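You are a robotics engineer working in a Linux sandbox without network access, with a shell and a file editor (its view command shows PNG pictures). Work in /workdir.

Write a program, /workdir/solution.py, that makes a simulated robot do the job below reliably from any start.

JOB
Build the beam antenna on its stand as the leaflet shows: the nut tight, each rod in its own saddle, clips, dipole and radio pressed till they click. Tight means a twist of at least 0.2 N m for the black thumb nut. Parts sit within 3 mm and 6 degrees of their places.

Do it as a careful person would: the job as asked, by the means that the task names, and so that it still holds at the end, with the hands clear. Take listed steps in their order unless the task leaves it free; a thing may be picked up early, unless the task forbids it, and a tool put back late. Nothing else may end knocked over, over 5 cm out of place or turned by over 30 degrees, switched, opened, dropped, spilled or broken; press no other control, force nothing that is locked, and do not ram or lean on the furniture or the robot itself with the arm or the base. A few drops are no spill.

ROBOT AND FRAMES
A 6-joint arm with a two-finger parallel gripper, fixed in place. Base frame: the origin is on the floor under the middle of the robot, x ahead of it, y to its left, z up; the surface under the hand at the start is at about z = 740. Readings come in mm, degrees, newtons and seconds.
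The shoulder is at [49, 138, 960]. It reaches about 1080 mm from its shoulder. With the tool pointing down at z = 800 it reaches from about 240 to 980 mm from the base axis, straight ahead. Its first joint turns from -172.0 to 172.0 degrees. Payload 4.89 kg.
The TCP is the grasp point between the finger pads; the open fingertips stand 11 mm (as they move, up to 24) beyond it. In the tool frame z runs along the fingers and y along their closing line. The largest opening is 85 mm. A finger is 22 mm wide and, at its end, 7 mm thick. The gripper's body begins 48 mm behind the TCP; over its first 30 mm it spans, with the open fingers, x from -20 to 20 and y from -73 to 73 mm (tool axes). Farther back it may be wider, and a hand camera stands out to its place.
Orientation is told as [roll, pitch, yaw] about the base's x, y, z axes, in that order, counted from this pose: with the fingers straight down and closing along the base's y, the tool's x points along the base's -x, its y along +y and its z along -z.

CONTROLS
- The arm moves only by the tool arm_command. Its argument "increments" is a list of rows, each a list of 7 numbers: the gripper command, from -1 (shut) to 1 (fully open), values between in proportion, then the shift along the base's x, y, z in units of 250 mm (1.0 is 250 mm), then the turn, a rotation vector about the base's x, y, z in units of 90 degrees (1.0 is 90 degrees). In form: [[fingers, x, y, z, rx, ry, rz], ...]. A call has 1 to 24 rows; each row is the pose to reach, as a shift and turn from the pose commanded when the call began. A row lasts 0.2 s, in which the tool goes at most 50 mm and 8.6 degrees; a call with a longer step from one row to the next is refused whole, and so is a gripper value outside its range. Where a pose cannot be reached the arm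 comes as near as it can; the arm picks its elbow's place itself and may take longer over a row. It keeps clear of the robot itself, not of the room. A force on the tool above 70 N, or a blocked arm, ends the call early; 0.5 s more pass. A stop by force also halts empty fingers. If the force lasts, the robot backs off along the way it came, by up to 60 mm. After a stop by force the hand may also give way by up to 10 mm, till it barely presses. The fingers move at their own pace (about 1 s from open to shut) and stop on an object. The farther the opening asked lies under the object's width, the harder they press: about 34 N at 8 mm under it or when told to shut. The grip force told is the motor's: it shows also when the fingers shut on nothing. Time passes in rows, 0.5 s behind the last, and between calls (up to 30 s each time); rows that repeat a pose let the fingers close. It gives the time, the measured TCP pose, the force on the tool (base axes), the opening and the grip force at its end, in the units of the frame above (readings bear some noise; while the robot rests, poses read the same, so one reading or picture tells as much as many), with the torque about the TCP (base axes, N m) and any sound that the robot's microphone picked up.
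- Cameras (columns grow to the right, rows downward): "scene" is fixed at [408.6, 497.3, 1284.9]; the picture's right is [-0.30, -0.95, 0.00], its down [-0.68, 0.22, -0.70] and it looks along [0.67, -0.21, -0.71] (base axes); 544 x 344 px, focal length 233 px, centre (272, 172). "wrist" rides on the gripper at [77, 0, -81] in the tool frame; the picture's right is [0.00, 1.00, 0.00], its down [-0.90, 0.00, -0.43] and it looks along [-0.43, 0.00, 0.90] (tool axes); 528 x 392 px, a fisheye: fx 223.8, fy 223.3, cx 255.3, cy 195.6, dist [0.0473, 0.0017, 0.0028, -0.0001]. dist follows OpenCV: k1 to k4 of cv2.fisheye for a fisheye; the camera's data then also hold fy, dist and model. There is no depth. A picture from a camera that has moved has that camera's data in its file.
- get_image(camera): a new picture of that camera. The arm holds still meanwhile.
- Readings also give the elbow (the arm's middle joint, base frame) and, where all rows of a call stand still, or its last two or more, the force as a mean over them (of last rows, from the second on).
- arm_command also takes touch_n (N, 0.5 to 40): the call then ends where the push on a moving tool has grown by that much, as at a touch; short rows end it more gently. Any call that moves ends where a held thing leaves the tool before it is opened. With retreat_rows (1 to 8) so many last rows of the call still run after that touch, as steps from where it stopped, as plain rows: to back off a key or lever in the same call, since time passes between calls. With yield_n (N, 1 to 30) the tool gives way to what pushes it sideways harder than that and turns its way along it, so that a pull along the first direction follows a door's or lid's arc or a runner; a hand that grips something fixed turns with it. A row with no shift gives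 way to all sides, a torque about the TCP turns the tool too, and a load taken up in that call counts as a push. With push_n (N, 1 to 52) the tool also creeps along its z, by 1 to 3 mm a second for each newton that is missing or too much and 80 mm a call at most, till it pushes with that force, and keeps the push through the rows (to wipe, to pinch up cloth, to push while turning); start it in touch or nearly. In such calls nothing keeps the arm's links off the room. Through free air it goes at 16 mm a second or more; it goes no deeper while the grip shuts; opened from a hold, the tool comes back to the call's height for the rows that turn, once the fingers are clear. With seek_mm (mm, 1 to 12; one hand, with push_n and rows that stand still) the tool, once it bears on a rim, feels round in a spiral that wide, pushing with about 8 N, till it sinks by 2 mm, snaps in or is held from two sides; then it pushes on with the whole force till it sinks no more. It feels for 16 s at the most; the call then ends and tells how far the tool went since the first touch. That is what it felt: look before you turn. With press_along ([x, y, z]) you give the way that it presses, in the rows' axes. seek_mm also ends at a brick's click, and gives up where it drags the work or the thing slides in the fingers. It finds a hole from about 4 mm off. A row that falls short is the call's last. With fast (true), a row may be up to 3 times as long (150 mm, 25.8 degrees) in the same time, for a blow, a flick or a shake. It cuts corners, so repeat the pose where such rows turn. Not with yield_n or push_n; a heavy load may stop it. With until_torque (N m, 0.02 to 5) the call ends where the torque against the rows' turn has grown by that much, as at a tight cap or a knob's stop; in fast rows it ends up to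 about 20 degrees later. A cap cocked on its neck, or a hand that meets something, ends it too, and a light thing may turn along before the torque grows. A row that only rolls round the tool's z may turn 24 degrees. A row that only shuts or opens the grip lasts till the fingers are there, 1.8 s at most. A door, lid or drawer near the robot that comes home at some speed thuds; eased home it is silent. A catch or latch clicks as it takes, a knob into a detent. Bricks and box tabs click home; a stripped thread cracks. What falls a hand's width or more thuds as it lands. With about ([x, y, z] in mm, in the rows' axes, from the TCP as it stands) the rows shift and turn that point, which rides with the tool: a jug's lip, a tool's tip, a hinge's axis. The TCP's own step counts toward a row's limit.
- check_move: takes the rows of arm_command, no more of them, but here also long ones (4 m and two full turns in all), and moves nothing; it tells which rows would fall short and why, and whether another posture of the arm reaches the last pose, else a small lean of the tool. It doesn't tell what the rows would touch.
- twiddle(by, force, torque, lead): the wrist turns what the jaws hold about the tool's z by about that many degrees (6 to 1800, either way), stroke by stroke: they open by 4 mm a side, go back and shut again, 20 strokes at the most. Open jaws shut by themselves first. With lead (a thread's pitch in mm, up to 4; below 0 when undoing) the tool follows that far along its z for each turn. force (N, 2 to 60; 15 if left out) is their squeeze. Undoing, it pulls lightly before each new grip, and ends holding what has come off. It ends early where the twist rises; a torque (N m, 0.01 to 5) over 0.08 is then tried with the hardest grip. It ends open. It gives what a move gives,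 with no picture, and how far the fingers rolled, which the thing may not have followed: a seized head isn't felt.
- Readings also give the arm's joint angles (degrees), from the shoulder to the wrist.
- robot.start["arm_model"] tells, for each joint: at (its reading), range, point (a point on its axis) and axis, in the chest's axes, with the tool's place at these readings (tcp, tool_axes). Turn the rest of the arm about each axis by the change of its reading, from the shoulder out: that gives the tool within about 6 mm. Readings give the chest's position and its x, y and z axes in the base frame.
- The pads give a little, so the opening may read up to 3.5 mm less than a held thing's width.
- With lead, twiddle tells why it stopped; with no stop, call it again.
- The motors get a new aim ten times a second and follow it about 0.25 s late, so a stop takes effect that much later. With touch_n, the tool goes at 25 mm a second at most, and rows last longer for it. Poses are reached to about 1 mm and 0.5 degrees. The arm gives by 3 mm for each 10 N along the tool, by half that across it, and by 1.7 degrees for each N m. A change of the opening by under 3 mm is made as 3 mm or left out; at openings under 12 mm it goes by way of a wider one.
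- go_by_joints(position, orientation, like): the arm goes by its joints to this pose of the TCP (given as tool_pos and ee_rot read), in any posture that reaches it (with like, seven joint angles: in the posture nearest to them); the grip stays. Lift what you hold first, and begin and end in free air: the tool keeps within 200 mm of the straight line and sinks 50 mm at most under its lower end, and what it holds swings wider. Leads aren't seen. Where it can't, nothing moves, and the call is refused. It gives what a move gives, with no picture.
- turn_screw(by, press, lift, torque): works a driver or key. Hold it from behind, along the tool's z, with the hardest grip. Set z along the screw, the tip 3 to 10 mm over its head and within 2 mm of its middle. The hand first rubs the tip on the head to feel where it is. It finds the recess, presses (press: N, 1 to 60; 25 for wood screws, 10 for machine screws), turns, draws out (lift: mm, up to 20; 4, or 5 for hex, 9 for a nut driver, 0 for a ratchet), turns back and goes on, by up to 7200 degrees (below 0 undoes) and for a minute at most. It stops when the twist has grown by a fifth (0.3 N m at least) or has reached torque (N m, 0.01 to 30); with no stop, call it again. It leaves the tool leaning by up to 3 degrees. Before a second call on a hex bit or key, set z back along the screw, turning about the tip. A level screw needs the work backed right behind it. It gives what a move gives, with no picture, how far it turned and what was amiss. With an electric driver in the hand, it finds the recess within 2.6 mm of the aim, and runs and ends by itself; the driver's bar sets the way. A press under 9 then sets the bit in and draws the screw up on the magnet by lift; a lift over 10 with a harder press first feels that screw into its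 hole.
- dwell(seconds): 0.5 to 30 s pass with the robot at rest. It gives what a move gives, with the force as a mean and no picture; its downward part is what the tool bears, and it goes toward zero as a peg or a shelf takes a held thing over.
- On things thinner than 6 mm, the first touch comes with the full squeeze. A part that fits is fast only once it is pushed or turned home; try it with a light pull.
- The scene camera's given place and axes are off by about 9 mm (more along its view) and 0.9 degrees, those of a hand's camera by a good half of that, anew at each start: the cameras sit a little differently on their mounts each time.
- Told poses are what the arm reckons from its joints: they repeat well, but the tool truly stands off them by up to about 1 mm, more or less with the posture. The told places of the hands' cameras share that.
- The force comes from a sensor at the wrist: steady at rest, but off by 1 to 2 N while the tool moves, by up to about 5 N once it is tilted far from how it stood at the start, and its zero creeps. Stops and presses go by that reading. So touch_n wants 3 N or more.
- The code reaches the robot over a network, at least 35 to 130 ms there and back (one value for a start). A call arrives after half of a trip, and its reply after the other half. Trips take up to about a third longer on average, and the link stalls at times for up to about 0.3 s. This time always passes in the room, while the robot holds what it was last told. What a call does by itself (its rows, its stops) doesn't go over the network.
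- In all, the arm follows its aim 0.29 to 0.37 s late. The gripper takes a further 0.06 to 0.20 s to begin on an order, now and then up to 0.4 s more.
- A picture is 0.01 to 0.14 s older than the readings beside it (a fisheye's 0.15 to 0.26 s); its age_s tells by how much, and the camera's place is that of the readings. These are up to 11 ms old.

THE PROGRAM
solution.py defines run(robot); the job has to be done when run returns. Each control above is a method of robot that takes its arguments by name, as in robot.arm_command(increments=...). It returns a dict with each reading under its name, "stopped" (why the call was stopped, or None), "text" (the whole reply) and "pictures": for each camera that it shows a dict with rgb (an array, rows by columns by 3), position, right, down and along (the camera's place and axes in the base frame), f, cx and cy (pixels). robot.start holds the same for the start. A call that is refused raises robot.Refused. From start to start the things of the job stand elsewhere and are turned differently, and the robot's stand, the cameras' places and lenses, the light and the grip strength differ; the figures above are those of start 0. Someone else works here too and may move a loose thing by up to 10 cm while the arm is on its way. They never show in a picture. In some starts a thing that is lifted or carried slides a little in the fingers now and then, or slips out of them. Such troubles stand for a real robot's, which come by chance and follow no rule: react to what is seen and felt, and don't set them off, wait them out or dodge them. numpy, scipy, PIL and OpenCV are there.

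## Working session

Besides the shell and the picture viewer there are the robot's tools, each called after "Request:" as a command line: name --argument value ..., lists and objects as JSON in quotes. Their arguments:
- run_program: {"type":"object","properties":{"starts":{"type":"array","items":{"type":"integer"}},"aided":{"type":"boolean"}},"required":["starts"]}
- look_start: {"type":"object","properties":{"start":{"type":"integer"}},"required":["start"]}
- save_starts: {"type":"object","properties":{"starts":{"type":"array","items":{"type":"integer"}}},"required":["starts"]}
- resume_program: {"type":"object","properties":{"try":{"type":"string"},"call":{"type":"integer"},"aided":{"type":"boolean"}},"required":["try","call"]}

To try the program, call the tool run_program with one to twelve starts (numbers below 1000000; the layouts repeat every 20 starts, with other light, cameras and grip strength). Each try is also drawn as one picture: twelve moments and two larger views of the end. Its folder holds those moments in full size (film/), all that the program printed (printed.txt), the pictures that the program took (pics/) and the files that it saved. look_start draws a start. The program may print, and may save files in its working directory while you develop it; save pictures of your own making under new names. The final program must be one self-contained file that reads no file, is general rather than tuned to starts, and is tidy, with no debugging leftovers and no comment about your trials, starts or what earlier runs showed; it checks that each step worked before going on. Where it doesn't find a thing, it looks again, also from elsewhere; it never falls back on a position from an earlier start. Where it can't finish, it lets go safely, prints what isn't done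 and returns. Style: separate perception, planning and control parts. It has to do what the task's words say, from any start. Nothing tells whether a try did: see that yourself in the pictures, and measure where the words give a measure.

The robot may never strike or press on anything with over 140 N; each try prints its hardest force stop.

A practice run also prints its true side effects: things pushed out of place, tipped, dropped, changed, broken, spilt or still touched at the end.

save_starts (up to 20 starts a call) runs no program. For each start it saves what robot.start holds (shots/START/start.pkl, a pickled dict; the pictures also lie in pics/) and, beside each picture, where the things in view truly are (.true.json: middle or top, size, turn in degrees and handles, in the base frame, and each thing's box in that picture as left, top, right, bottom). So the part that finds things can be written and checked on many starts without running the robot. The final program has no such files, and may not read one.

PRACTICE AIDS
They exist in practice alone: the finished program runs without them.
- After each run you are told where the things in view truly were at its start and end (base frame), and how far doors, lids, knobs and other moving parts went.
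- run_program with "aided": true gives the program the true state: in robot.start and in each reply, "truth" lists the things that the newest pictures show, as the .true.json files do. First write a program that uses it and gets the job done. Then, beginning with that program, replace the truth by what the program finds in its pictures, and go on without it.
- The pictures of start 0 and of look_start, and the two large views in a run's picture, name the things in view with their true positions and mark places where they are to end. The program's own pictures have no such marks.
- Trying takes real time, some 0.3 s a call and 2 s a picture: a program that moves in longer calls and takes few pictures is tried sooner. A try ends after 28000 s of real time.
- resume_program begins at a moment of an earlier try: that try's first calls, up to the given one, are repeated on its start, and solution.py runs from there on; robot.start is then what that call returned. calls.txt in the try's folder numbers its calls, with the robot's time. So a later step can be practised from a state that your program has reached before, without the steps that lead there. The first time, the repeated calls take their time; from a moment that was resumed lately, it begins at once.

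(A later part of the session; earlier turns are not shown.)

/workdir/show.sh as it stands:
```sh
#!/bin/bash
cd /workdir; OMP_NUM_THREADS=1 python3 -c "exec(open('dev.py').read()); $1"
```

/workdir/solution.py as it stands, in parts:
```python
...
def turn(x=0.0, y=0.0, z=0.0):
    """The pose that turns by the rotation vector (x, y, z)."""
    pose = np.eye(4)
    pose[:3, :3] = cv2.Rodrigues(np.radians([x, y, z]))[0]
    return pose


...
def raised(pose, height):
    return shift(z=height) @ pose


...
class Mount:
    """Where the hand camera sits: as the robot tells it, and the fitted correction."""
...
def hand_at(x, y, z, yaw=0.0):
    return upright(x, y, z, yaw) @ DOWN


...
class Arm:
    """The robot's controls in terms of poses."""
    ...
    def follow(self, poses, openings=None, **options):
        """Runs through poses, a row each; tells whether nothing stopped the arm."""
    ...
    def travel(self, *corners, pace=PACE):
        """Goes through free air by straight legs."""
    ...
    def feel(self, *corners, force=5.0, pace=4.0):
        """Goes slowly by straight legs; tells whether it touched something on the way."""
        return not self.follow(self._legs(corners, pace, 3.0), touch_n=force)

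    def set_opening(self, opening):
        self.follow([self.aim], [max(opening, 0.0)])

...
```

Request:
run_program --starts '[460,465,467,472,473,476,477,478,489,484,482,495]'

```text
start 460: the program ran to its end; ended at 715 s after 349 calls; force stops 0; side effects: none; picture: runs/071_start460/film.png
truly, at the start (base frame, mm): antenna boom middle [811.0, 306.0, 755.0], turned -81.0 degrees; red antenna rod middle [634.0, 73.0, 759.0], turned -52.0 degrees; yellow antenna rod middle [568.0, 158.0, 759.0], turned -52.0 degrees; green antenna rod middle [656.0, 44.0, 759.0], turned -52.0 degrees; blue antenna rod middle [590.0, 130.0, 759.0], turned -52.0 degrees; purple antenna rod middle [612.0, 101.0, 759.0], turned -52.0 degrees; black thumb nut middle [591.0, 401.0, 747.0], turned -23.0 degrees; orange rod clip middle [636.0, 565.0, 747.0], turned -112.0 degrees; orange rod clip middle [568.0, 477.0, 747.0], turned -70.0 degrees; orange rod clip middle [549.0, 534.0, 747.0], turned -68.0 degrees; orange rod clip middle [511.0, 463.0, 747.0], turned -73.0 degrees; orange rod clip middle [513.0, 277.0, 747.0], turned -92.0 degrees; white dipole block middle [676.0, 293.0, 750.0], turned 73.0 degrees; teal link radio middle [923.0, 115.0, 773.0], turned -123.0 degrees; rod rest middle [612.0, 101.0, 750.0], turned -52.0 degrees
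truly, at the end (base frame, mm): antenna boom middle [670.0, 390.0, 809.0], turned -90.0 degrees; red antenna rod middle [670.0, 540.0, 814.0], turned -90.0 degrees; yellow antenna rod middle [670.0, 430.0, 814.0], turned -90.0 degrees; green antenna rod middle [671.0, 348.0, 814.0], turned -90.0 degrees; blue antenna rod middle [671.0, 294.0, 814.0], turned -90.0 degrees; purple antenna rod middle [671.0, 240.0, 814.0], turned -90.0 degrees; black thumb nut middle [670.0, 390.0, 816.0], turned -134.0 degrees; orange rod clip middle [671.0, 294.0, 825.0], turned -90.0 degrees; orange rod clip middle [670.0, 430.0, 825.0], turned -89.0 degrees; orange rod clip middle [670.0, 348.0, 825.0], turned -90.0 degrees; orange rod clip middle [671.0, 240.0, 825.0], turned -90.0 degrees; orange rod clip middle [670.0, 540.0, 825.0], turned -90.0 degrees; white dipole block middle [670.0, 485.0, 822.0], turned 90.0 degrees; teal link radio middle [670.0, 485.0, 849.0], turned -92.0 degrees; rod rest middle [612.0, 101.0, 750.0], turned -52.0 degrees; leaflet middle [1007.0, 379.0, 873.0], turned -85.0 degrees
Setback: the clip isn't where it was seen.
The antenna is built.

start 465: the program ran to its end; ended at 741 s after 357 calls; force stops 0; side effects: none; picture: runs/071_start465/film.png
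truly, at the start (base frame, mm): antenna boom middle [837.0, 397.0, 755.0], turned -90.0 degrees; red antenna rod middle [608.0, 58.0, 759.0], turned -116.0 degrees; yellow antenna rod middle [654.0, 156.0, 759.0], turned -116.0 degrees; green antenna rod middle [592.0, 26.0, 759.0], turned -116.0 degrees; blue antenna rod middle [639.0, 123.0, 759.0], turned -116.0 degrees; purple antenna rod middle [623.0, 91.0, 759.0], turned -116.0 degrees; black thumb nut middle [591.0, 388.0, 747.0], turned 119.0 degrees; orange rod clip middle [599.0, 529.0, 747.0], turned -79.0 degrees; orange rod clip middle [537.0, 516.0, 747.0], turned -67.0 degrees; orange rod clip middle [551.0, 459.0, 747.0], turned -114.0 degrees; orange rod clip middle [595.0, 329.0, 747.0], turned -102.0 degrees; orange rod clip middle [583.0, 265.0, 747.0], turned -123.0 degrees; white dipole block middle [719.0, 321.0, 750.0], turned -25.0 degrees; teal link radio middle [858.0, 59.0, 773.0], turned -108.0 degrees
truly, at the end (base frame, mm): antenna boom middle [670.0, 390.0, 809.0], turned -90.0 degrees; red antenna rod middle [670.0, 540.0, 814.0], turned -90.0 degrees; yellow antenna rod middle [670.0, 430.0, 814.0], turned -90.0 degrees; green antenna rod middle [670.0, 348.0, 814.0], turned -90.0 degrees; blue antenna rod middle [670.0, 294.0, 814.0], turned -90.0 degrees; purple antenna rod middle [670.0, 240.0, 814.0], turned -90.0 degrees; black thumb nut middle [670.0, 390.0, 816.0], turned -1.0 degrees; orange rod clip middle [670.0, 348.0, 825.0], turned -90.0 degrees; orange rod clip middle [670.0, 294.0, 825.0], turned -90.0 degrees; orange rod clip middle [670.0, 240.0, 825.0], turned -90.0 degrees; orange rod clip middle [670.0, 540.0, 825.0], turned -90.0 degrees; orange rod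 clip middle [670.0, 430.0, 825.0], turned -90.0 degrees; white dipole block middle [670.0, 485.0, 822.0], turned -90.0 degrees; teal link radio middle [670.0, 485.0, 849.0], turned -78.0 degrees; rod rest middle [623.0, 90.0, 750.0], turned -116.0 degrees
The antenna is built.

start 467: the program ran to its end; ended at 853 s after 379 calls; force stops 0; side effects: none; picture: runs/071_start467/film.png
truly, at the start (base frame, mm): antenna boom middle [867.0, 369.0, 755.0], turned -90.0 degrees; red antenna rod middle [697.0, -16.0, 759.0], turned -108.0 degrees; yellow antenna rod middle [730.0, 87.0, 759.0], turned -108.0 degrees; green antenna rod middle [687.0, -50.0, 759.0], turned -108.0 degrees; blue antenna rod middle [719.0, 52.0, 759.0], turned -108.0 degrees; purple antenna rod middle [708.0, 18.0, 759.0], turned -108.0 degrees; black thumb nut middle [747.0, 154.0, 747.0], turned -15.0 degrees; orange rod clip middle [579.0, 367.0, 747.0], turned -105.0 degrees; orange rod clip middle [594.0, 477.0, 747.0], turned -53.0 degrees; orange rod clip middle [600.0, 426.0, 747.0], turned -93.0 degrees; orange rod clip middle [542.0, 438.0, 747.0], turned -65.0 degrees; orange rod clip middle [592.0, 317.0, 747.0], turned -71.0 degrees; white dipole block middle [667.0, 232.0, 750.0], turned 111.0 degrees; teal link radio middle [831.0, 1.0, 773.0], turned -56.0 degrees; rod rest middle [708.0, 18.0, 750.0], turned -108.0 degrees; plug stand middle [831.0, 1.0, 748.0], turned -56.0 degrees
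truly, at the end (base frame, mm): antenna boom middle [670.0, 340.0, 809.0], turned -90.0 degrees; red antenna rod middle [670.0, 490.0, 814.0], turned -90.0 degrees; yellow antenna rod middle [671.0, 380.0, 814.0], turned -90.0 degrees; green antenna rod middle [671.0, 298.0, 814.0], turned -90.0 degrees; blue antenna rod middle [671.0, 244.0, 814.0], turned -90.0 degrees; purple antenna rod middle [671.0, 190.0, 814.0], turned -90.0 degrees; black thumb nut middle [670.0, 340.0, 816.0], turned -101.0 degrees; orange rod clip middle [670.0, 380.0, 825.0], turned -90.0 degrees; orange rod clip middle [670.0, 190.0, 825.0], turned 90.0 degrees; orange rod clip middle [670.0, 244.0, 825.0], turned -90.0 degrees; orange rod clip middle [670.0, 298.0, 825.0], turned -90.0 degrees; orange rod clip middle [670.0, 490.0, 825.0], turned -90.0 degrees; white dipole block middle [670.0, 435.0, 822.0], turned 90.0 degrees; teal link radio middle [670.0, 435.0, 849.0], turned -27.0 degrees; rod rest middle [708.0, 18.0, 750.0], turned -108.0 degrees; plug stand middle [831.0, 1.0, 748.0], turned -56.0 degrees
The antenna is built.

start 472: the program ran to its end; ended at 817 s after 371 calls; force stops 0; side effects: none; picture: runs/071_start472/film.png
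truly, at the start (base frame, mm): antenna boom middle [762.0, 367.0, 755.0], turned -98.0 degrees; red antenna rod middle [657.0, 18.0, 759.0], turned -82.0 degrees; yellow antenna rod middle [642.0, 124.0, 759.0], turned -82.0 degrees; green antenna rod middle [663.0, -18.0, 759.0], turned -82.0 degrees; blue antenna rod middle [647.0, 89.0, 759.0], turned -82.0 degrees; purple antenna rod middle [652.0, 53.0, 759.0], turned -82.0 degrees; black thumb nut middle [687.0, 223.0, 747.0], turned 53.0 degrees; orange rod clip middle [546.0, 487.0, 747.0], turned -61.0 degrees; orange rod clip middle [590.0, 386.0, 747.0], turned -121.0 degrees; orange rod clip middle [645.0, 454.0, 747.0], turned -104.0 degrees; orange rod clip middle [569.0, 321.0, 747.0], turned -79.0 degrees; orange rod clip middle [577.0, 211.0, 747.0], turned -100.0 degrees; white dipole block middle [872.0, -67.0, 750.0], turned -98.0 degrees; teal link radio middle [881.0, 51.0, 773.0], turned -83.0 degrees; teal cell middle [805.0, -348.0, 755.0], turned -90.0 degrees; teal cell middle [805.0, -393.0, 755.0], turned -90.0 degrees
truly, at the end (base frame, mm): antenna boom middle [670.0, 341.0, 809.0], turned -90.0 degrees; red antenna rod middle [672.0, 491.0, 814.0], turned -90.0 degrees; yellow antenna rod middle [670.0, 381.0, 814.0], turned -90.0 degrees; green antenna rod middle [670.0, 299.0, 814.0], turned -90.0 degrees; blue antenna rod middle [670.0, 245.0, 814.0], turned -90.0 degrees; purple antenna rod middle [670.0, 191.0, 814.0], turned -90.0 degrees; black thumb nut middle [670.0, 340.0, 816.0], turned -31.0 degrees; orange rod clip middle [670.0, 245.0, 825.0], turned -90.0 degrees; orange rod clip middle [669.0, 191.0, 825.0], turned -90.0 degrees; orange rod clip middle [670.0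, 299.0, 825.0], turned -90.0 degrees; orange rod clip middle [671.0, 491.0, 825.0], turned -90.0 degrees; orange rod clip middle [670.0, 381.0, 825.0], turned -90.0 degrees; white dipole block middle [671.0, 436.0, 822.0], turned -90.0 degrees; teal link radio middle [671.0, 436.0, 849.0], turned -53.0 degrees; rod rest middle [652.0, 54.0, 750.0], turned -82.0 degrees; plug stand middle [881.0, 51.0, 748.0], turned -83.0 degrees
The antenna is built.

start 473: the program ran to its end; ended at 736 s after 346 calls; force stops 0; side effects: none; picture: runs/071_start473/film.png
truly, at the start (base frame, mm): antenna boom middle [747.0, 351.0, 755.0], turned -88.0 degrees; red antenna rod middle [602.0, 21.0, 759.0], turned -69.0 degrees; yellow antenna rod middle [564.0, 122.0, 759.0], turned -69.0 degrees; green antenna rod middle [615.0, -13.0, 759.0], turned -69.0 degrees; blue antenna rod middle [577.0, 88.0, 759.0], turned -69.0 degrees; purple antenna rod middle [590.0, 54.0, 759.0], turned -69.0 degrees; black thumb nut middle [562.0, 489.0, 747.0], turned -130.0 degrees; orange rod clip middle [529.0, 555.0, 747.0], turned -66.0 degrees; orange rod clip middle [479.0, 547.0, 747.0], turned -63.0 degrees; orange rod clip middle [531.0, 327.0, 747.0], turned -63.0 degrees; orange rod clip middle [538.0, 244.0, 747.0], turned -84.0 degrees; orange rod clip middle [514.0, 418.0, 747.0], turned -100.0 degrees; white dipole block middle [727.0, 75.0, 750.0], turned -3.0 degrees; teal link radio middle [803.0, 49.0, 773.0], turned -97.0 degrees
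truly, at the end (base frame, mm): antenna boom middle [620.0, 390.0, 809.0], turned -90.0 degrees; red antenna rod middle [620.0, 540.0, 814.0], turned -90.0 degrees; yellow antenna rod middle [620.0, 430.0, 814.0], turned -90.0 degrees; green antenna rod middle [621.0, 348.0, 814.0], turned -90.0 degrees; blue antenna rod middle [621.0, 294.0, 814.0], turned -90.0 degrees; purple antenna rod middle [621.0, 240.0, 814.0], turned -90.0 degrees; black thumb nut middle [620.0, 390.0, 816.0], turned 138.0 degrees; orange rod clip middle [620.0, 294.0, 825.0], turned -90.0 degrees; orange rod clip middle [620.0, 240.0, 825.0], turned -90.0 degrees; orange rod clip middle [620.0, 540.0, 825.0], turned 90.0 degrees; orange rod clip middle [620.0, 430.0, 825.0], turned -90.0 degrees; orange rod clip middle [620.0, 348.0, 825.0], turned -90.0 degrees; white dipole block middle [620.0, 485.0, 822.0], turned 90.0 degrees; teal link radio middle [620.0, 485.0, 849.0], turned -66.0 degrees; rod rest middle [590.0, 54.0, 750.0], turned -69.0 degrees; leaflet middle [930.0, 341.0, 873.0], turned -90.0 degrees
The antenna is built.

start 476: the program ran to its end; ended at 846 s after 390 calls; force stops 0; side effects: none; picture: runs/071_start476/film.png
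truly, at the start (base frame, mm): antenna boom middle [871.0, 401.0, 755.0], turned -77.0 degrees; red antenna rod middle [709.0, 22.0, 759.0], turned -72.0 degrees; yellow antenna rod middle [676.0, 125.0, 759.0], turned -72.0 degrees; green antenna rod middle [720.0, -12.0, 759.0], turned -72.0 degrees; blue antenna rod middle [687.0, 91.0, 759.0], turned -72.0 degrees; purple antenna rod middle [698.0, 56.0, 759.0], turned -72.0 degrees; black thumb nut middle [773.0, 295.0, 747.0], turned -57.0 degrees; orange rod clip middle [660.0, 497.0, 747.0], turned -128.0 degrees; orange rod clip middle [599.0, 543.0, 747.0], turned -115.0 degrees; orange rod clip middle [654.0, 297.0, 747.0], turned -54.0 degrees; orange rod clip middle [626.0, 355.0, 747.0], turned -61.0 degrees; orange rod clip middle [578.0, 425.0, 747.0], turned -52.0 degrees; white dipole block middle [890.0, -8.0, 750.0], turned 45.0 degrees; teal link radio middle [862.0, 129.0, 773.0], turned -108.0 degrees; rod rest middle [698.0, 56.0, 750.0], turned -72.0 degrees; plug stand middle [862.0, 129.0, 748.0], turned -108.0 degrees
truly, at the end (base frame, mm): antenna boom middle [720.0, 390.0, 809.0], turned -90.0 degrees; red antenna rod middle [720.0, 541.0, 814.0], turned -90.0 degrees; yellow antenna rod middle [720.0, 430.0, 814.0], turned -90.0 degrees; green antenna rod middle [720.0, 349.0, 814.0], turned -90.0 degrees; blue antenna rod middle [720.0, 295.0, 814.0], turned -90.0 degrees; purple antenna rod middle [720.0, 241.0, 814.0], turned -90.0 degrees; black thumb nut middle [720.0, 390.0, 816.0], turned -153.0 degrees; orange rod clip middle [720.0, 294.0, 825.0], turned -90.0 degrees; orange rod clip middle [720.0, 240.0, 825.0], turned -90.0 degrees; orange rod clip middle [720.0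, 430.0, 825.0], turned 90.0 degrees; orange rod clip middle [720.0, 540.0, 825.0], turned 90.0 degrees; orange rod clip middle [720.0, 348.0, 825.0], turned 90.0 degrees; white dipole block middle [720.0, 485.0, 822.0], turned 90.0 degrees; teal link radio middle [720.0, 485.0, 849.0], turned -78.0 degrees; rod rest middle [697.0, 59.0, 750.0], turned -72.0 degrees; plug stand middle [862.0, 129.0, 748.0], turned -108.0 degrees
Setback: stopped in row 15: the held thing left the tool.
Setback: the clip isn't between the fingers.
The antenna is built.

start 477: the program ran to its end; ended at 759 s after 358 calls; force stops 0; side effects: none; picture: runs/071_start477/film.png
truly, at the start (base frame, mm): antenna boom middle [812.0, 295.0, 755.0], turned -77.0 degrees; red antenna rod middle [592.0, -74.0, 759.0], turned -109.0 degrees; yellow antenna rod middle [627.0, 28.0, 759.0], turned -109.0 degrees; green antenna rod middle [581.0, -108.0, 759.0], turned -109.0 degrees; blue antenna rod middle [616.0, -6.0, 759.0], turned -109.0 degrees; purple antenna rod middle [604.0, -40.0, 759.0], turned -109.0 degrees; black thumb nut middle [582.0, 194.0, 747.0], turned 92.0 degrees; orange rod clip middle [631.0, 463.0, 747.0], turned -77.0 degrees; orange rod clip middle [656.0, 383.0, 747.0], turned -115.0 degrees; orange rod clip middle [592.0, 248.0, 747.0], turned -64.0 degrees; orange rod clip middle [518.0, 255.0, 747.0], turned -76.0 degrees; orange rod clip middle [557.0, 125.0, 747.0], turned -113.0 degrees; white dipole block middle [777.0, -27.0, 750.0], turned -3.0 degrees; teal link radio middle [854.0, -17.0, 773.0], turned -117.0 degrees; rod rest middle [604.0, -41.0, 750.0], turned -109.0 degrees; plug stand middle [854.0, -17.0, 748.0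], turned -117.0 degrees
truly, at the end (base frame, mm): antenna boom middle [670.0, 290.0, 809.0], turned -90.0 degrees; red antenna rod middle [671.0, 440.0, 814.0], turned -90.0 degrees; yellow antenna rod middle [670.0, 330.0, 814.0], turned -90.0 degrees; green antenna rod middle [670.0, 248.0, 814.0], turned -90.0 degrees; blue antenna rod middle [670.0, 194.0, 814.0], turned -90.0 degrees; purple antenna rod middle [669.0, 141.0, 814.0], turned -90.0 degrees; black thumb nut middle [670.0, 290.0, 816.0], turned 6.0 degrees; orange rod clip middle [669.0, 140.0, 825.0], turned -90.0 degrees; orange rod clip middle [670.0, 194.0, 825.0], turned -90.0 degrees; orange rod clip middle [670.0, 248.0, 825.0], turned 90.0 degrees; orange rod clip middle [671.0, 440.0, 825.0], turned -90.0 degrees; orange rod clip middle [670.0, 330.0, 825.0], turned -90.0 degrees; white dipole block middle [670.0, 385.0, 822.0], turned 90.0 degrees; teal link radio middle [670.0, 385.0, 849.0], turned -87.0 degrees; rod rest middle [604.0, -41.0, 750.0], turned -109.0 degrees; plug stand middle [854.0, -17.0, 748.0], turned -117.0 degrees
Setback: the clip isn't where it was seen.
The antenna is built.

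start 478: the program ran to its end; ended at 743 s after 340 calls; force stops 0; side effects: none; picture: runs/071_start478/film.png
truly, at the start (base frame, mm): antenna boom middle [673.0, 371.0, 755.0], turned -97.0 degrees; red antenna rod middle [500.0, -24.0, 759.0], turned -95.0 degrees; yellow antenna rod middle [509.0, 83.0, 759.0], turned -95.0 degrees; green antenna rod middle [497.0, -60.0, 759.0], turned -95.0 degrees; blue antenna rod middle [506.0, 47.0, 759.0], turned -95.0 degrees; purple antenna rod middle [503.0, 11.0, 759.0], turned -95.0 degrees; black thumb nut middle [516.0, 232.0, 747.0], turned -142.0 degrees; orange rod clip middle [566.0, 505.0, 747.0], turned -78.0 degrees; orange rod clip middle [456.0, 521.0, 747.0], turned -90.0 degrees; orange rod clip middle [436.0, 413.0, 747.0], turned -56.0 degrees; orange rod clip middle [483.0, 346.0, 747.0], turned -63.0 degrees; orange rod clip middle [454.0, 276.0, 747.0], turned -56.0 degrees; white dipole block middle [648.0, 12.0, 750.0], turned 15.0 degrees; teal link radio middle [730.0, 98.0, 773.0], turned -89.0 degrees; rod rest middle [503.0, 11.0, 750.0], turned -95.0 degrees; plug stand middle [730.0, 98.0, 748.0], turned -89.0 degrees
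truly, at the end (base frame, mm): antenna boom middle [570.0, 340.0, 809.0], turned -90.0 degrees; red antenna rod middle [570.0, 490.0, 814.0], turned -90.0 degrees; yellow antenna rod middle [570.0, 379.0, 814.0], turned -90.0 degrees; green antenna rod middle [571.0, 298.0, 814.0], turned -90.0 degrees; blue antenna rod middle [571.0, 244.0, 814.0], turned -89.0 degrees; purple antenna rod middle [570.0, 190.0, 814.0], turned -90.0 degrees; black thumb nut middle [570.0, 340.0, 816.0], turned 137.0 degrees; orange rod clip middle [570.0, 298.0, 825.0], turned -90.0 degrees; orange rod clip middle [571.0, 190.0, 825.0], turned -90.0 degrees; orange rod clip middle [571.0, 244.0, 825.0], turned -89.0 degrees; orange rod clip middle [570.0, 490.0, 825.0], turned 90.0 degrees; orange rod clip middle [570.0, 380.0, 825.0], turned -90.0 degrees; white dipole block middle [570.0, 435.0, 822.0], turned 90.0 degrees; teal link radio middle [570.0, 435.0, 849.0], turned -59.0 degrees; rod rest middle [503.0, 12.0, 750.0], turned -95.0 degrees; plug stand middle [730.0, 98.0, 748.0], turned -89.0 degrees
The antenna is built.

start 489: the program ran to its end; ended at 773 s after 359 calls; force stops 0; side effects: none; picture: runs/071_start489/film.png
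truly, at the start (base frame, mm): antenna boom middle [876.0, 433.0, 755.0], turned -82.0 degrees; red antenna rod middle [717.0, 181.0, 759.0], turned -79.0 degrees; yellow antenna rod middle [696.0, 287.0, 759.0], turned -79.0 degrees; green antenna rod middle [724.0, 145.0, 759.0], turned -79.0 degrees; blue antenna rod middle [703.0, 251.0, 759.0], turned -79.0 degrees; purple antenna rod middle [710.0, 216.0, 759.0], turned -79.0 degrees; black thumb nut middle [779.0, 349.0, 747.0], turned -157.0 degrees; orange rod clip middle [708.0, 551.0, 747.0], turned -96.0 degrees; orange rod clip middle [649.0, 543.0, 747.0], turned -94.0 degrees; orange rod clip middle [696.0, 368.0, 747.0], turned -107.0 degrees; orange rod clip middle [617.0, 479.0, 747.0], turned -92.0 degrees; orange rod clip middle [657.0, 393.0, 747.0], turned -94.0 degrees; white dipole block middle [801.0, 13.0, 750.0], turned 151.0 degrees; teal link radio middle [919.0, 90.0, 773.0], turned -79.0 degrees; rod rest middle [710.0, 216.0, 750.0], turned -79.0 degrees
truly, at the end (base frame, mm): antenna boom middle [770.0, 440.0, 809.0], turned -90.0 degrees; red antenna rod middle [770.0, 590.0, 814.0], turned -90.0 degrees; yellow antenna rod middle [770.0, 481.0, 814.0], turned -90.0 degrees; green antenna rod middle [771.0, 398.0, 814.0], turned -90.0 degrees; blue antenna rod middle [770.0, 345.0, 814.0], turned -90.0 degrees; purple antenna rod middle [771.0, 290.0, 814.0], turned -90.0 degrees; black thumb nut middle [770.0, 440.0, 816.0], turned 53.0 degrees; orange rod clip middle [771.0, 290.0, 825.0], turned -89.0 degrees; orange rod clip middle [770.0, 398.0, 825.0], turned -90.0 degrees; orange rod clip middle [769.0, 590.0, 825.0], turned -90.0 degrees; orange rod clip middle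 [770.0, 480.0, 825.0], turned -90.0 degrees; orange rod clip middle [770.0, 344.0, 825.0], turned -90.0 degrees; white dipole block middle [770.0, 535.0, 822.0], turned 90.0 degrees; teal link radio middle [770.0, 535.0, 849.0], turned -49.0 degrees; rod rest middle [710.0, 217.0, 750.0], turned -79.0 degrees; plug stand middle [919.0, 90.0, 748.0], turned -79.0 degrees
The antenna is built.

start 484: the program ran to its end; ended at 859 s after 430 calls; force stops 0; side effects: none; picture: runs/071_start484/film.png
truly, at the start (base frame, mm): antenna boom middle [841.0, 379.0, 755.0], turned -102.0 degrees; red antenna rod middle [626.0, 173.0, 759.0], turned -116.0 degrees; yellow antenna rod middle [673.0, 270.0, 759.0], turned -116.0 degrees; green antenna rod middle [611.0, 141.0, 759.0], turned -116.0 degrees; blue antenna rod middle [657.0, 238.0, 759.0], turned -116.0 degrees; purple antenna rod middle [642.0, 206.0, 759.0], turned -116.0 degrees; black thumb nut middle [707.0, 468.0, 747.0], turned -39.0 degrees; orange rod clip middle [543.0, 535.0, 747.0], turned -66.0 degrees; orange rod clip middle [578.0, 376.0, 747.0], turned -99.0 degrees; orange rod clip middle [637.0, 470.0, 747.0], turned -85.0 degrees; orange rod clip middle [544.0, 439.0, 747.0], turned -106.0 degrees; orange rod clip middle [514.0, 328.0, 747.0], turned -92.0 degrees; white dipole block middle [774.0, 36.0, 750.0], turned 9.0 degrees; teal link radio middle [910.0, 91.0, 773.0], turned -84.0 degrees
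truly, at the end (base frame, mm): antenna boom middle [670.0, 390.0, 809.0], turned -90.0 degrees; red antenna rod middle [671.0, 540.0, 814.0], turned -90.0 degrees; yellow antenna rod middle [671.0, 431.0, 814.0], turned -90.0 degrees; green antenna rod middle [671.0, 349.0, 814.0], turned -90.0 degrees; blue antenna rod middle [671.0, 295.0, 814.0], turned -90.0 degrees; purple antenna rod middle [670.0, 240.0, 814.0], turned -90.0 degrees; black thumb nut middle [670.0, 390.0, 816.0], turned -122.0 degrees; orange rod clip middle [670.0, 294.0, 825.0], turned -90.0 degrees; orange rod clip middle [670.0, 240.0, 825.0], turned -90.0 degrees; orange rod clip middle [670.0, 348.0, 825.0], turned -90.0 degrees; orange rod clip middle [670.0, 430.0, 825.0], turned -90.0 degrees; orange rod clip middle [670.0, 540.0, 825.0], turned -90.0 degrees; white dipole block middle [670.0, 485.0, 822.0], turned 90.0 degrees; teal link radio middle [670.0, 485.0, 849.0], turned -54.0 degrees; rod rest middle [644.0, 209.0, 750.0], turned -116.0 degrees
Setback: stopped in row 7: the held thing left the tool.
Setback: the green rod doesn't go on to its seat.
The antenna is built.

start 482: the program ran to its end; ended at 835 s after 402 calls; force stops 0; side effects: none; picture: runs/071_start482/film.png
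truly, at the start (base frame, mm): antenna boom middle [844.0, 472.0, 755.0], turned -92.0 degrees; red antenna rod middle [596.0, 176.0, 759.0], turned -117.0 degrees; yellow antenna rod middle [644.0, 273.0, 759.0], turned -117.0 degrees; green antenna rod middle [579.0, 144.0, 759.0], turned -117.0 degrees; blue antenna rod middle [628.0, 240.0, 759.0], turned -117.0 degrees; purple antenna rod middle [612.0, 208.0, 759.0], turned -117.0 degrees; black thumb nut middle [722.0, 350.0, 747.0], turned 158.0 degrees; orange rod clip middle [581.0, 501.0, 747.0], turned -126.0 degrees; orange rod clip middle [561.0, 581.0, 747.0], turned -67.0 degrees; orange rod clip middle [536.0, 500.0, 747.0], turned -95.0 degrees; orange rod clip middle [518.0, 404.0, 747.0], turned -87.0 degrees; orange rod clip middle [576.0, 380.0, 747.0], turned -117.0 degrees; white dipole block middle [784.0, 344.0, 750.0], turned 175.0 degrees; teal link radio middle [766.0, 153.0, 773.0], turned -111.0 degrees; rod rest middle [612.0, 208.0, 750.0], turned -117.0 degrees; plug stand middle [766.0, 153.0, 748.0], turned -111.0 degrees
truly, at the end (base frame, mm): antenna boom middle [670.0, 440.0, 809.0], turned -90.0 degrees; red antenna rod middle [670.0, 589.0, 814.0], turned -90.0 degrees; yellow antenna rod middle [670.0, 480.0, 814.0], turned -90.0 degrees; green antenna rod middle [671.0, 398.0, 814.0], turned -90.0 degrees; blue antenna rod middle [671.0, 344.0, 814.0], turned -90.0 degrees; purple antenna rod middle [670.0, 290.0, 814.0], turned -89.0 degrees; black thumb nut middle [670.0, 440.0, 816.0], turned 74.0 degrees; orange rod clip middle [670.0, 344.0, 825.0], turned -90.0 degrees; orange rod clip middle [670.0, 590.0, 825.0], turned -90.0 degrees; orange rod clip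 middle [671.0, 290.0, 825.0], turned -90.0 degrees; orange rod clip middle [670.0, 398.0, 825.0], turned -90.0 degrees; orange rod clip middle [670.0, 480.0, 825.0], turned -90.0 degrees; white dipole block middle [670.0, 535.0, 822.0], turned -90.0 degrees; teal link radio middle [670.0, 535.0, 849.0], turned -86.0 degrees; rod rest middle [612.0, 209.0, 750.0], turned -117.0 degrees; plug stand middle [766.0, 153.0, 748.0], turned -111.0 degrees
Setback: stopped in row 8: the held thing left the tool.
The antenna is built.

start 495: the program ran to its end; ended at 750 s after 353 calls; force stops 0; side effects: none; picture: runs/071_start495/film.png
truly, at the start (base frame, mm): antenna boom middle [774.0, 266.0, 755.0], turned -93.0 degrees; red antenna rod middle [597.0, 44.0, 759.0], turned -76.0 degrees; yellow antenna rod middle [572.0, 149.0, 759.0], turned -76.0 degrees; green antenna rod middle [606.0, 9.0, 759.0], turned -76.0 degrees; blue antenna rod middle [580.0, 114.0, 759.0], turned -76.0 degrees; purple antenna rod middle [589.0, 79.0, 759.0], turned -76.0 degrees; black thumb nut middle [650.0, -58.0, 747.0], turned -176.0 degrees; orange rod clip middle [642.0, 430.0, 747.0], turned -68.0 degrees; orange rod clip middle [566.0, 497.0, 747.0], turned -58.0 degrees; orange rod clip middle [567.0, 449.0, 747.0], turned -87.0 degrees; orange rod clip middle [603.0, 279.0, 747.0], turned -64.0 degrees; orange rod clip middle [550.0, 278.0, 747.0], turned -71.0 degrees; white dipole block middle [837.0, -68.0, 750.0], turned 5.0 degrees; teal link radio middle [725.0, 33.0, 773.0], turned -121.0 degrees; rod rest middle [589.0, 79.0, 750.0], turned -76.0 degrees; plug stand middle [725.0, 33.0, 748.0], turned -121.0 degrees
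truly, at the end (base frame, mm): antenna boom middle [670.0, 340.0, 809.0], turned -90.0 degrees; red antenna rod middle [669.0, 490.0, 814.0], turned -90.0 degrees; yellow antenna rod middle [670.0, 380.0, 814.0], turned -90.0 degrees; green antenna rod middle [670.0, 298.0, 814.0], turned -90.0 degrees; blue antenna rod middle [670.0, 244.0, 814.0], turned -90.0 degrees; purple antenna rod middle [671.0, 190.0, 814.0], turned -90.0 degrees; black thumb nut middle [670.0, 340.0, 816.0], turned 123.0 degrees; orange rod clip middle [671.0, 244.0, 825.0], turned -90.0 degrees; orange rod clip middle [670.0, 298.0, 825.0], turned -90.0 degrees; orange rod clip middle [671.0, 190.0, 825.0], turned -90.0 degrees; orange rod clip middle [670.0, 380.0, 825.0], turned -90.0 degrees; orange rod clip middle [669.0, 490.0, 825.0], turned -90.0 degrees; white dipole block middle [670.0, 435.0, 822.0], turned 90.0 degrees; teal link radio middle [670.0, 435.0, 849.0], turned -91.0 degrees; rod rest middle [589.0, 79.0, 750.0], turned -76.0 degrees; plug stand middle [725.0, 33.0, 748.0], turned -121.0 degrees
The antenna is built.
```

```bash
cd /workdir && cmp solution.py tmp/final_070.py && ./show.sh "
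ims=[]
for s in (476,484,482,495):
    run=f'071_start{s}'; m=Mount(); ns=pics(run); hs=[H(PV(run,n,m).tool) for n in ns]
    print(s,' '.join('%d:%.0f,%.0f,%.0f'%(n,*h[:3]) for n,h in zip(ns[11:],hs[11:]) if h[2]>930 or abs(h[4])>5))
    for n in ns[-2:]:
        im=cv2.imread(f'runs/{run}/pics/{n:03d}_wrist.png')[60:300,110:410]
        im=(255*(im/255)**.75).astype(np.uint8); im=cv2.resize(im,None,fx=1.4,fy=1.4,interpolation=cv2.INTER_CUBIC); cv2.putText(im,f'{s}/{n}',(3,18),0,.6,(0,255,255),2); ims.append(im)
tile(ims)
"; tail -2 runs/071_start484/calls.txt runs/071_start495/calls.txt
```

```text
476 56:771,111,1051 58:771,291,1051 60:882,200,1051 301:660,96,1051 303:660,276,1051 436:671,486,941 438:669,296,940
484 40:754,137,1051 42:754,317,1052 44:864,227,1051 477:621,486,941 479:621,295,941
482 28:440,220,1051 363:883,35,1051 366:879,214,1051 368:900,113,1051 407:917,108,785 450:620,534,940 452:621,345,940
495 398:620,435,941 400:620,245,941
tail: option used in invalid context -- 2
```

View /workdir/tmp/a.png

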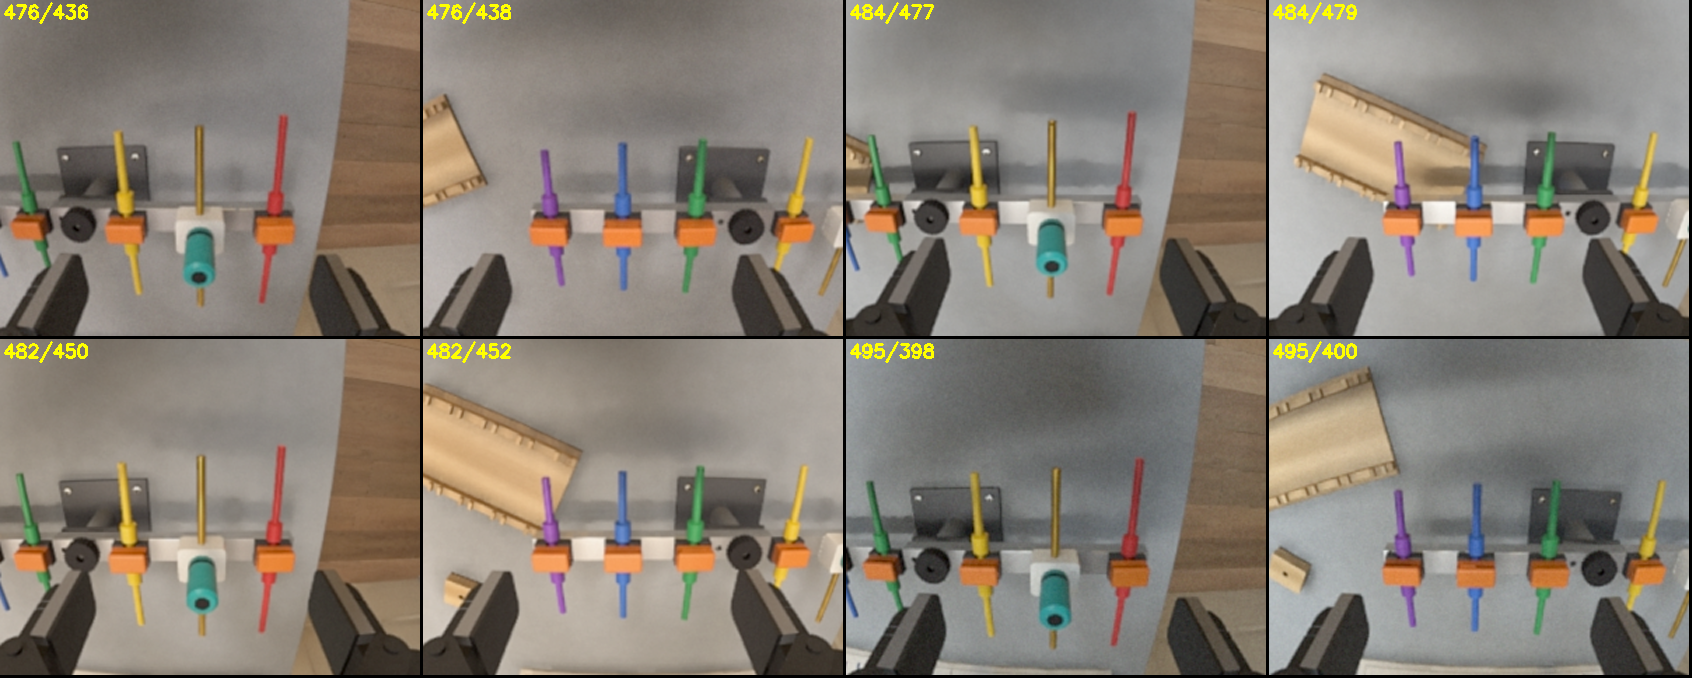

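```bash
cd /workdir && cat > tmp/probe_nut.py <<'E'


def run(robot):
    arm = Arm(robot, Mount())
    x, y = (670, 340) if arm.pose[1, 3] < 270 else (670, 390)
    arm.set_opening(36)
    arm.travel(hand_at(x, y, 950, 100), hand_at(x, y, 870, 100))
    print("touched", arm.feel(hand_at(x, y, 839.5, 100)), arm.pose[:3, 3].round(1))
    arm.set_opening(0)
    zero = robot.dwell(seconds=0.5)["torque"][2]
    for _ in range(16):
        arm.follow([arm.aim @ turn(z=0.5)] * 3)
        reply = robot.dwell(seconds=0.5)
        twist_now = reply["torque"][2] - zero
        print("yaw %.1f twist %.2f" % (reply["ee_rot"][2], twist_now), end="; ")
        if abs(twist_now) > 0.24:
            break
    arm.set_opening(36)
    arm.travel(raised(arm.aim, 60))
E
cat tmp/final_070.py tmp/probe_nut.py > solution.py; for s in 495 484; do tail -n 1 runs/071_start$s/calls.txt; done
```

```text
353 750.4 s arm_command
430 858.8 s arm_command
```

Request:
resume_program --try "071_start495" --call 353

```text
start 495: the program ran to its end; ended at 784 s after 23 calls; force stops 0; side effects: none; picture: runs/072_start495/film.png
truly, at the start (base frame, mm): antenna boom middle [774.0, 266.0, 755.0], turned -93.0 degrees; red antenna rod middle [597.0, 44.0, 759.0], turned -76.0 degrees; yellow antenna rod middle [572.0, 149.0, 759.0], turned -76.0 degrees; green antenna rod middle [606.0, 9.0, 759.0], turned -76.0 degrees; blue antenna rod middle [580.0, 114.0, 759.0], turned -76.0 degrees; purple antenna rod middle [589.0, 79.0, 759.0], turned -76.0 degrees; black thumb nut middle [650.0, -58.0, 747.0], turned -176.0 degrees; orange rod clip middle [642.0, 430.0, 747.0], turned -68.0 degrees; orange rod clip middle [566.0, 497.0, 747.0], turned -58.0 degrees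; orange rod clip middle [567.0, 449.0, 747.0], turned -87.0 degrees; orange rod clip middle [603.0, 279.0, 747.0], turned -64.0 degrees; orange rod clip middle [550.0, 278.0, 747.0], turned -71.0 degrees; white dipole block middle [837.0, -68.0, 750.0], turned 5.0 degrees; teal link radio middle [725.0, 33.0, 773.0], turned -121.0 degrees; rod rest middle [589.0, 79.0, 750.0], turned -76.0 degrees; plug stand middle [725.0, 33.0, 748.0], turned -121.0 degrees
truly, at the end (base frame, mm): antenna boom middle [670.0, 340.0, 809.0], turned -90.0 degrees; red antenna rod middle [669.0, 490.0, 814.0], turned -90.0 degrees; yellow antenna rod middle [670.0, 380.0, 814.0], turned -90.0 degrees; green antenna rod middle [670.0, 298.0, 814.0], turned -90.0 degrees; blue antenna rod middle [670.0, 244.0, 814.0], turned -90.0 degrees; purple antenna rod middle [671.0, 190.0, 814.0], turned -90.0 degrees; black thumb nut middle [670.0, 340.0, 816.0], turned 120.0 degrees; orange rod clip middle [670.0, 244.0, 825.0], turned -90.0 degrees; orange rod clip middle [670.0, 298.0, 825.0], turned -90.0 degrees; orange rod clip middle [671.0, 190.0, 825.0], turned -90.0 degrees; orange rod clip middle [670.0, 380.0, 825.0], turned -90.0 degrees; orange rod clip middle [669.0, 490.0, 825.0], turned -90.0 degrees; white dipole block middle [670.0, 435.0, 822.0], turned 90.0 degrees; teal link radio middle [670.0, 435.0, 849.0], turned -91.0 degrees; leaflet middle [967.0, 302.0, 873.0], turned -91.0 degrees; rod rest middle [589.0, 79.0, 750.0], turned -76.0 degrees
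touched False [670.4 340.  839.6]
yaw 99.9 twist 0.13; yaw 99.6 twist 0.13; yaw 98.8 twist 0.13; yaw 98.5 twist 0.11; yaw 97.9 twist 0.15; yaw 97.6 twist 0.12; yaw 97.0 twist 0.19; yaw 96.3 twist 0.25;
```

Request:
resume_program --try "071_start484" --call 430

```text
start 484: the program ran to its end; ended at 909 s after 39 calls; force stops 0; side effects: none; picture: runs/073_start484/film.png
truly, at the start (base frame, mm): antenna boom middle [841.0, 379.0, 755.0], turned -102.0 degrees; red antenna rod middle [626.0, 173.0, 759.0], turned -116.0 degrees; yellow antenna rod middle [673.0, 270.0, 759.0], turned -116.0 degrees; green antenna rod middle [611.0, 141.0, 759.0], turned -116.0 degrees; blue antenna rod middle [657.0, 238.0, 759.0], turned -116.0 degrees; purple antenna rod middle [642.0, 206.0, 759.0], turned -116.0 degrees; black thumb nut middle [707.0, 468.0, 747.0], turned -39.0 degrees; orange rod clip middle [543.0, 535.0, 747.0], turned -66.0 degrees; orange rod clip middle [578.0, 376.0, 747.0], turned -99.0 degrees; orange rod clip middle [637.0, 470.0, 747.0], turned -85.0 degrees; orange rod clip middle [544.0, 439.0, 747.0], turned -106.0 degrees; orange rod clip middle [514.0, 328.0, 747.0], turned -92.0 degrees; white dipole block middle [774.0, 36.0, 750.0], turned 9.0 degrees; teal link radio middle [910.0, 91.0, 773.0], turned -84.0 degrees
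truly, at the end (base frame, mm): antenna boom middle [670.0, 390.0, 809.0], turned -90.0 degrees; red antenna rod middle [671.0, 540.0, 814.0], turned -90.0 degrees; yellow antenna rod middle [671.0, 431.0, 814.0], turned -90.0 degrees; green antenna rod middle [671.0, 349.0, 814.0], turned -90.0 degrees; blue antenna rod middle [671.0, 295.0, 814.0], turned -90.0 degrees; purple antenna rod middle [670.0, 240.0, 814.0], turned -90.0 degrees; black thumb nut middle [670.0, 390.0, 816.0], turned -123.0 degrees; orange rod clip middle [670.0, 294.0, 825.0], turned -90.0 degrees; orange rod clip middle [670.0, 240.0, 825.0], turned -90.0 degrees; orange rod clip middle [670.0, 348.0, 825.0], turned -90.0 degrees; orange rod clip middle [670.0, 430.0, 825.0], turned -90.0 degrees; orange rod clip middle [670.0, 540.0, 825.0], turned -90.0 degrees; white dipole block middle [670.0, 485.0, 822.0], turned 90.0 degrees; teal link radio middle [670.0, 485.0, 849.0], turned -54.0 degrees; rod rest middle [644.0, 209.0, 750.0], turned -116.0 degrees; leaflet middle [1044.0, 373.0, 873.0], turned -82.0 degrees
touched False [669.5 390.4 840. ]
yaw 99.7 twist 0.12; yaw 99.3 twist 0.05; yaw 98.4 twist 0.11; yaw 98.1 twist 0.14; yaw 97.6 twist 0.07; yaw 97.2 twist 0.08; yaw 96.7 twist 0.08; yaw 96.2 twist 0.03; yaw 95.6 twist 0.15; yaw 95.2 twist 0.07; yaw 94.7 twist 0.08; yaw 94.2 twist 0.13; yaw 93.7 twist 0.00; yaw 93.2 twist 0.00; yaw 92.7 twist 0.01; yaw 92.0 twist 0.03;
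```

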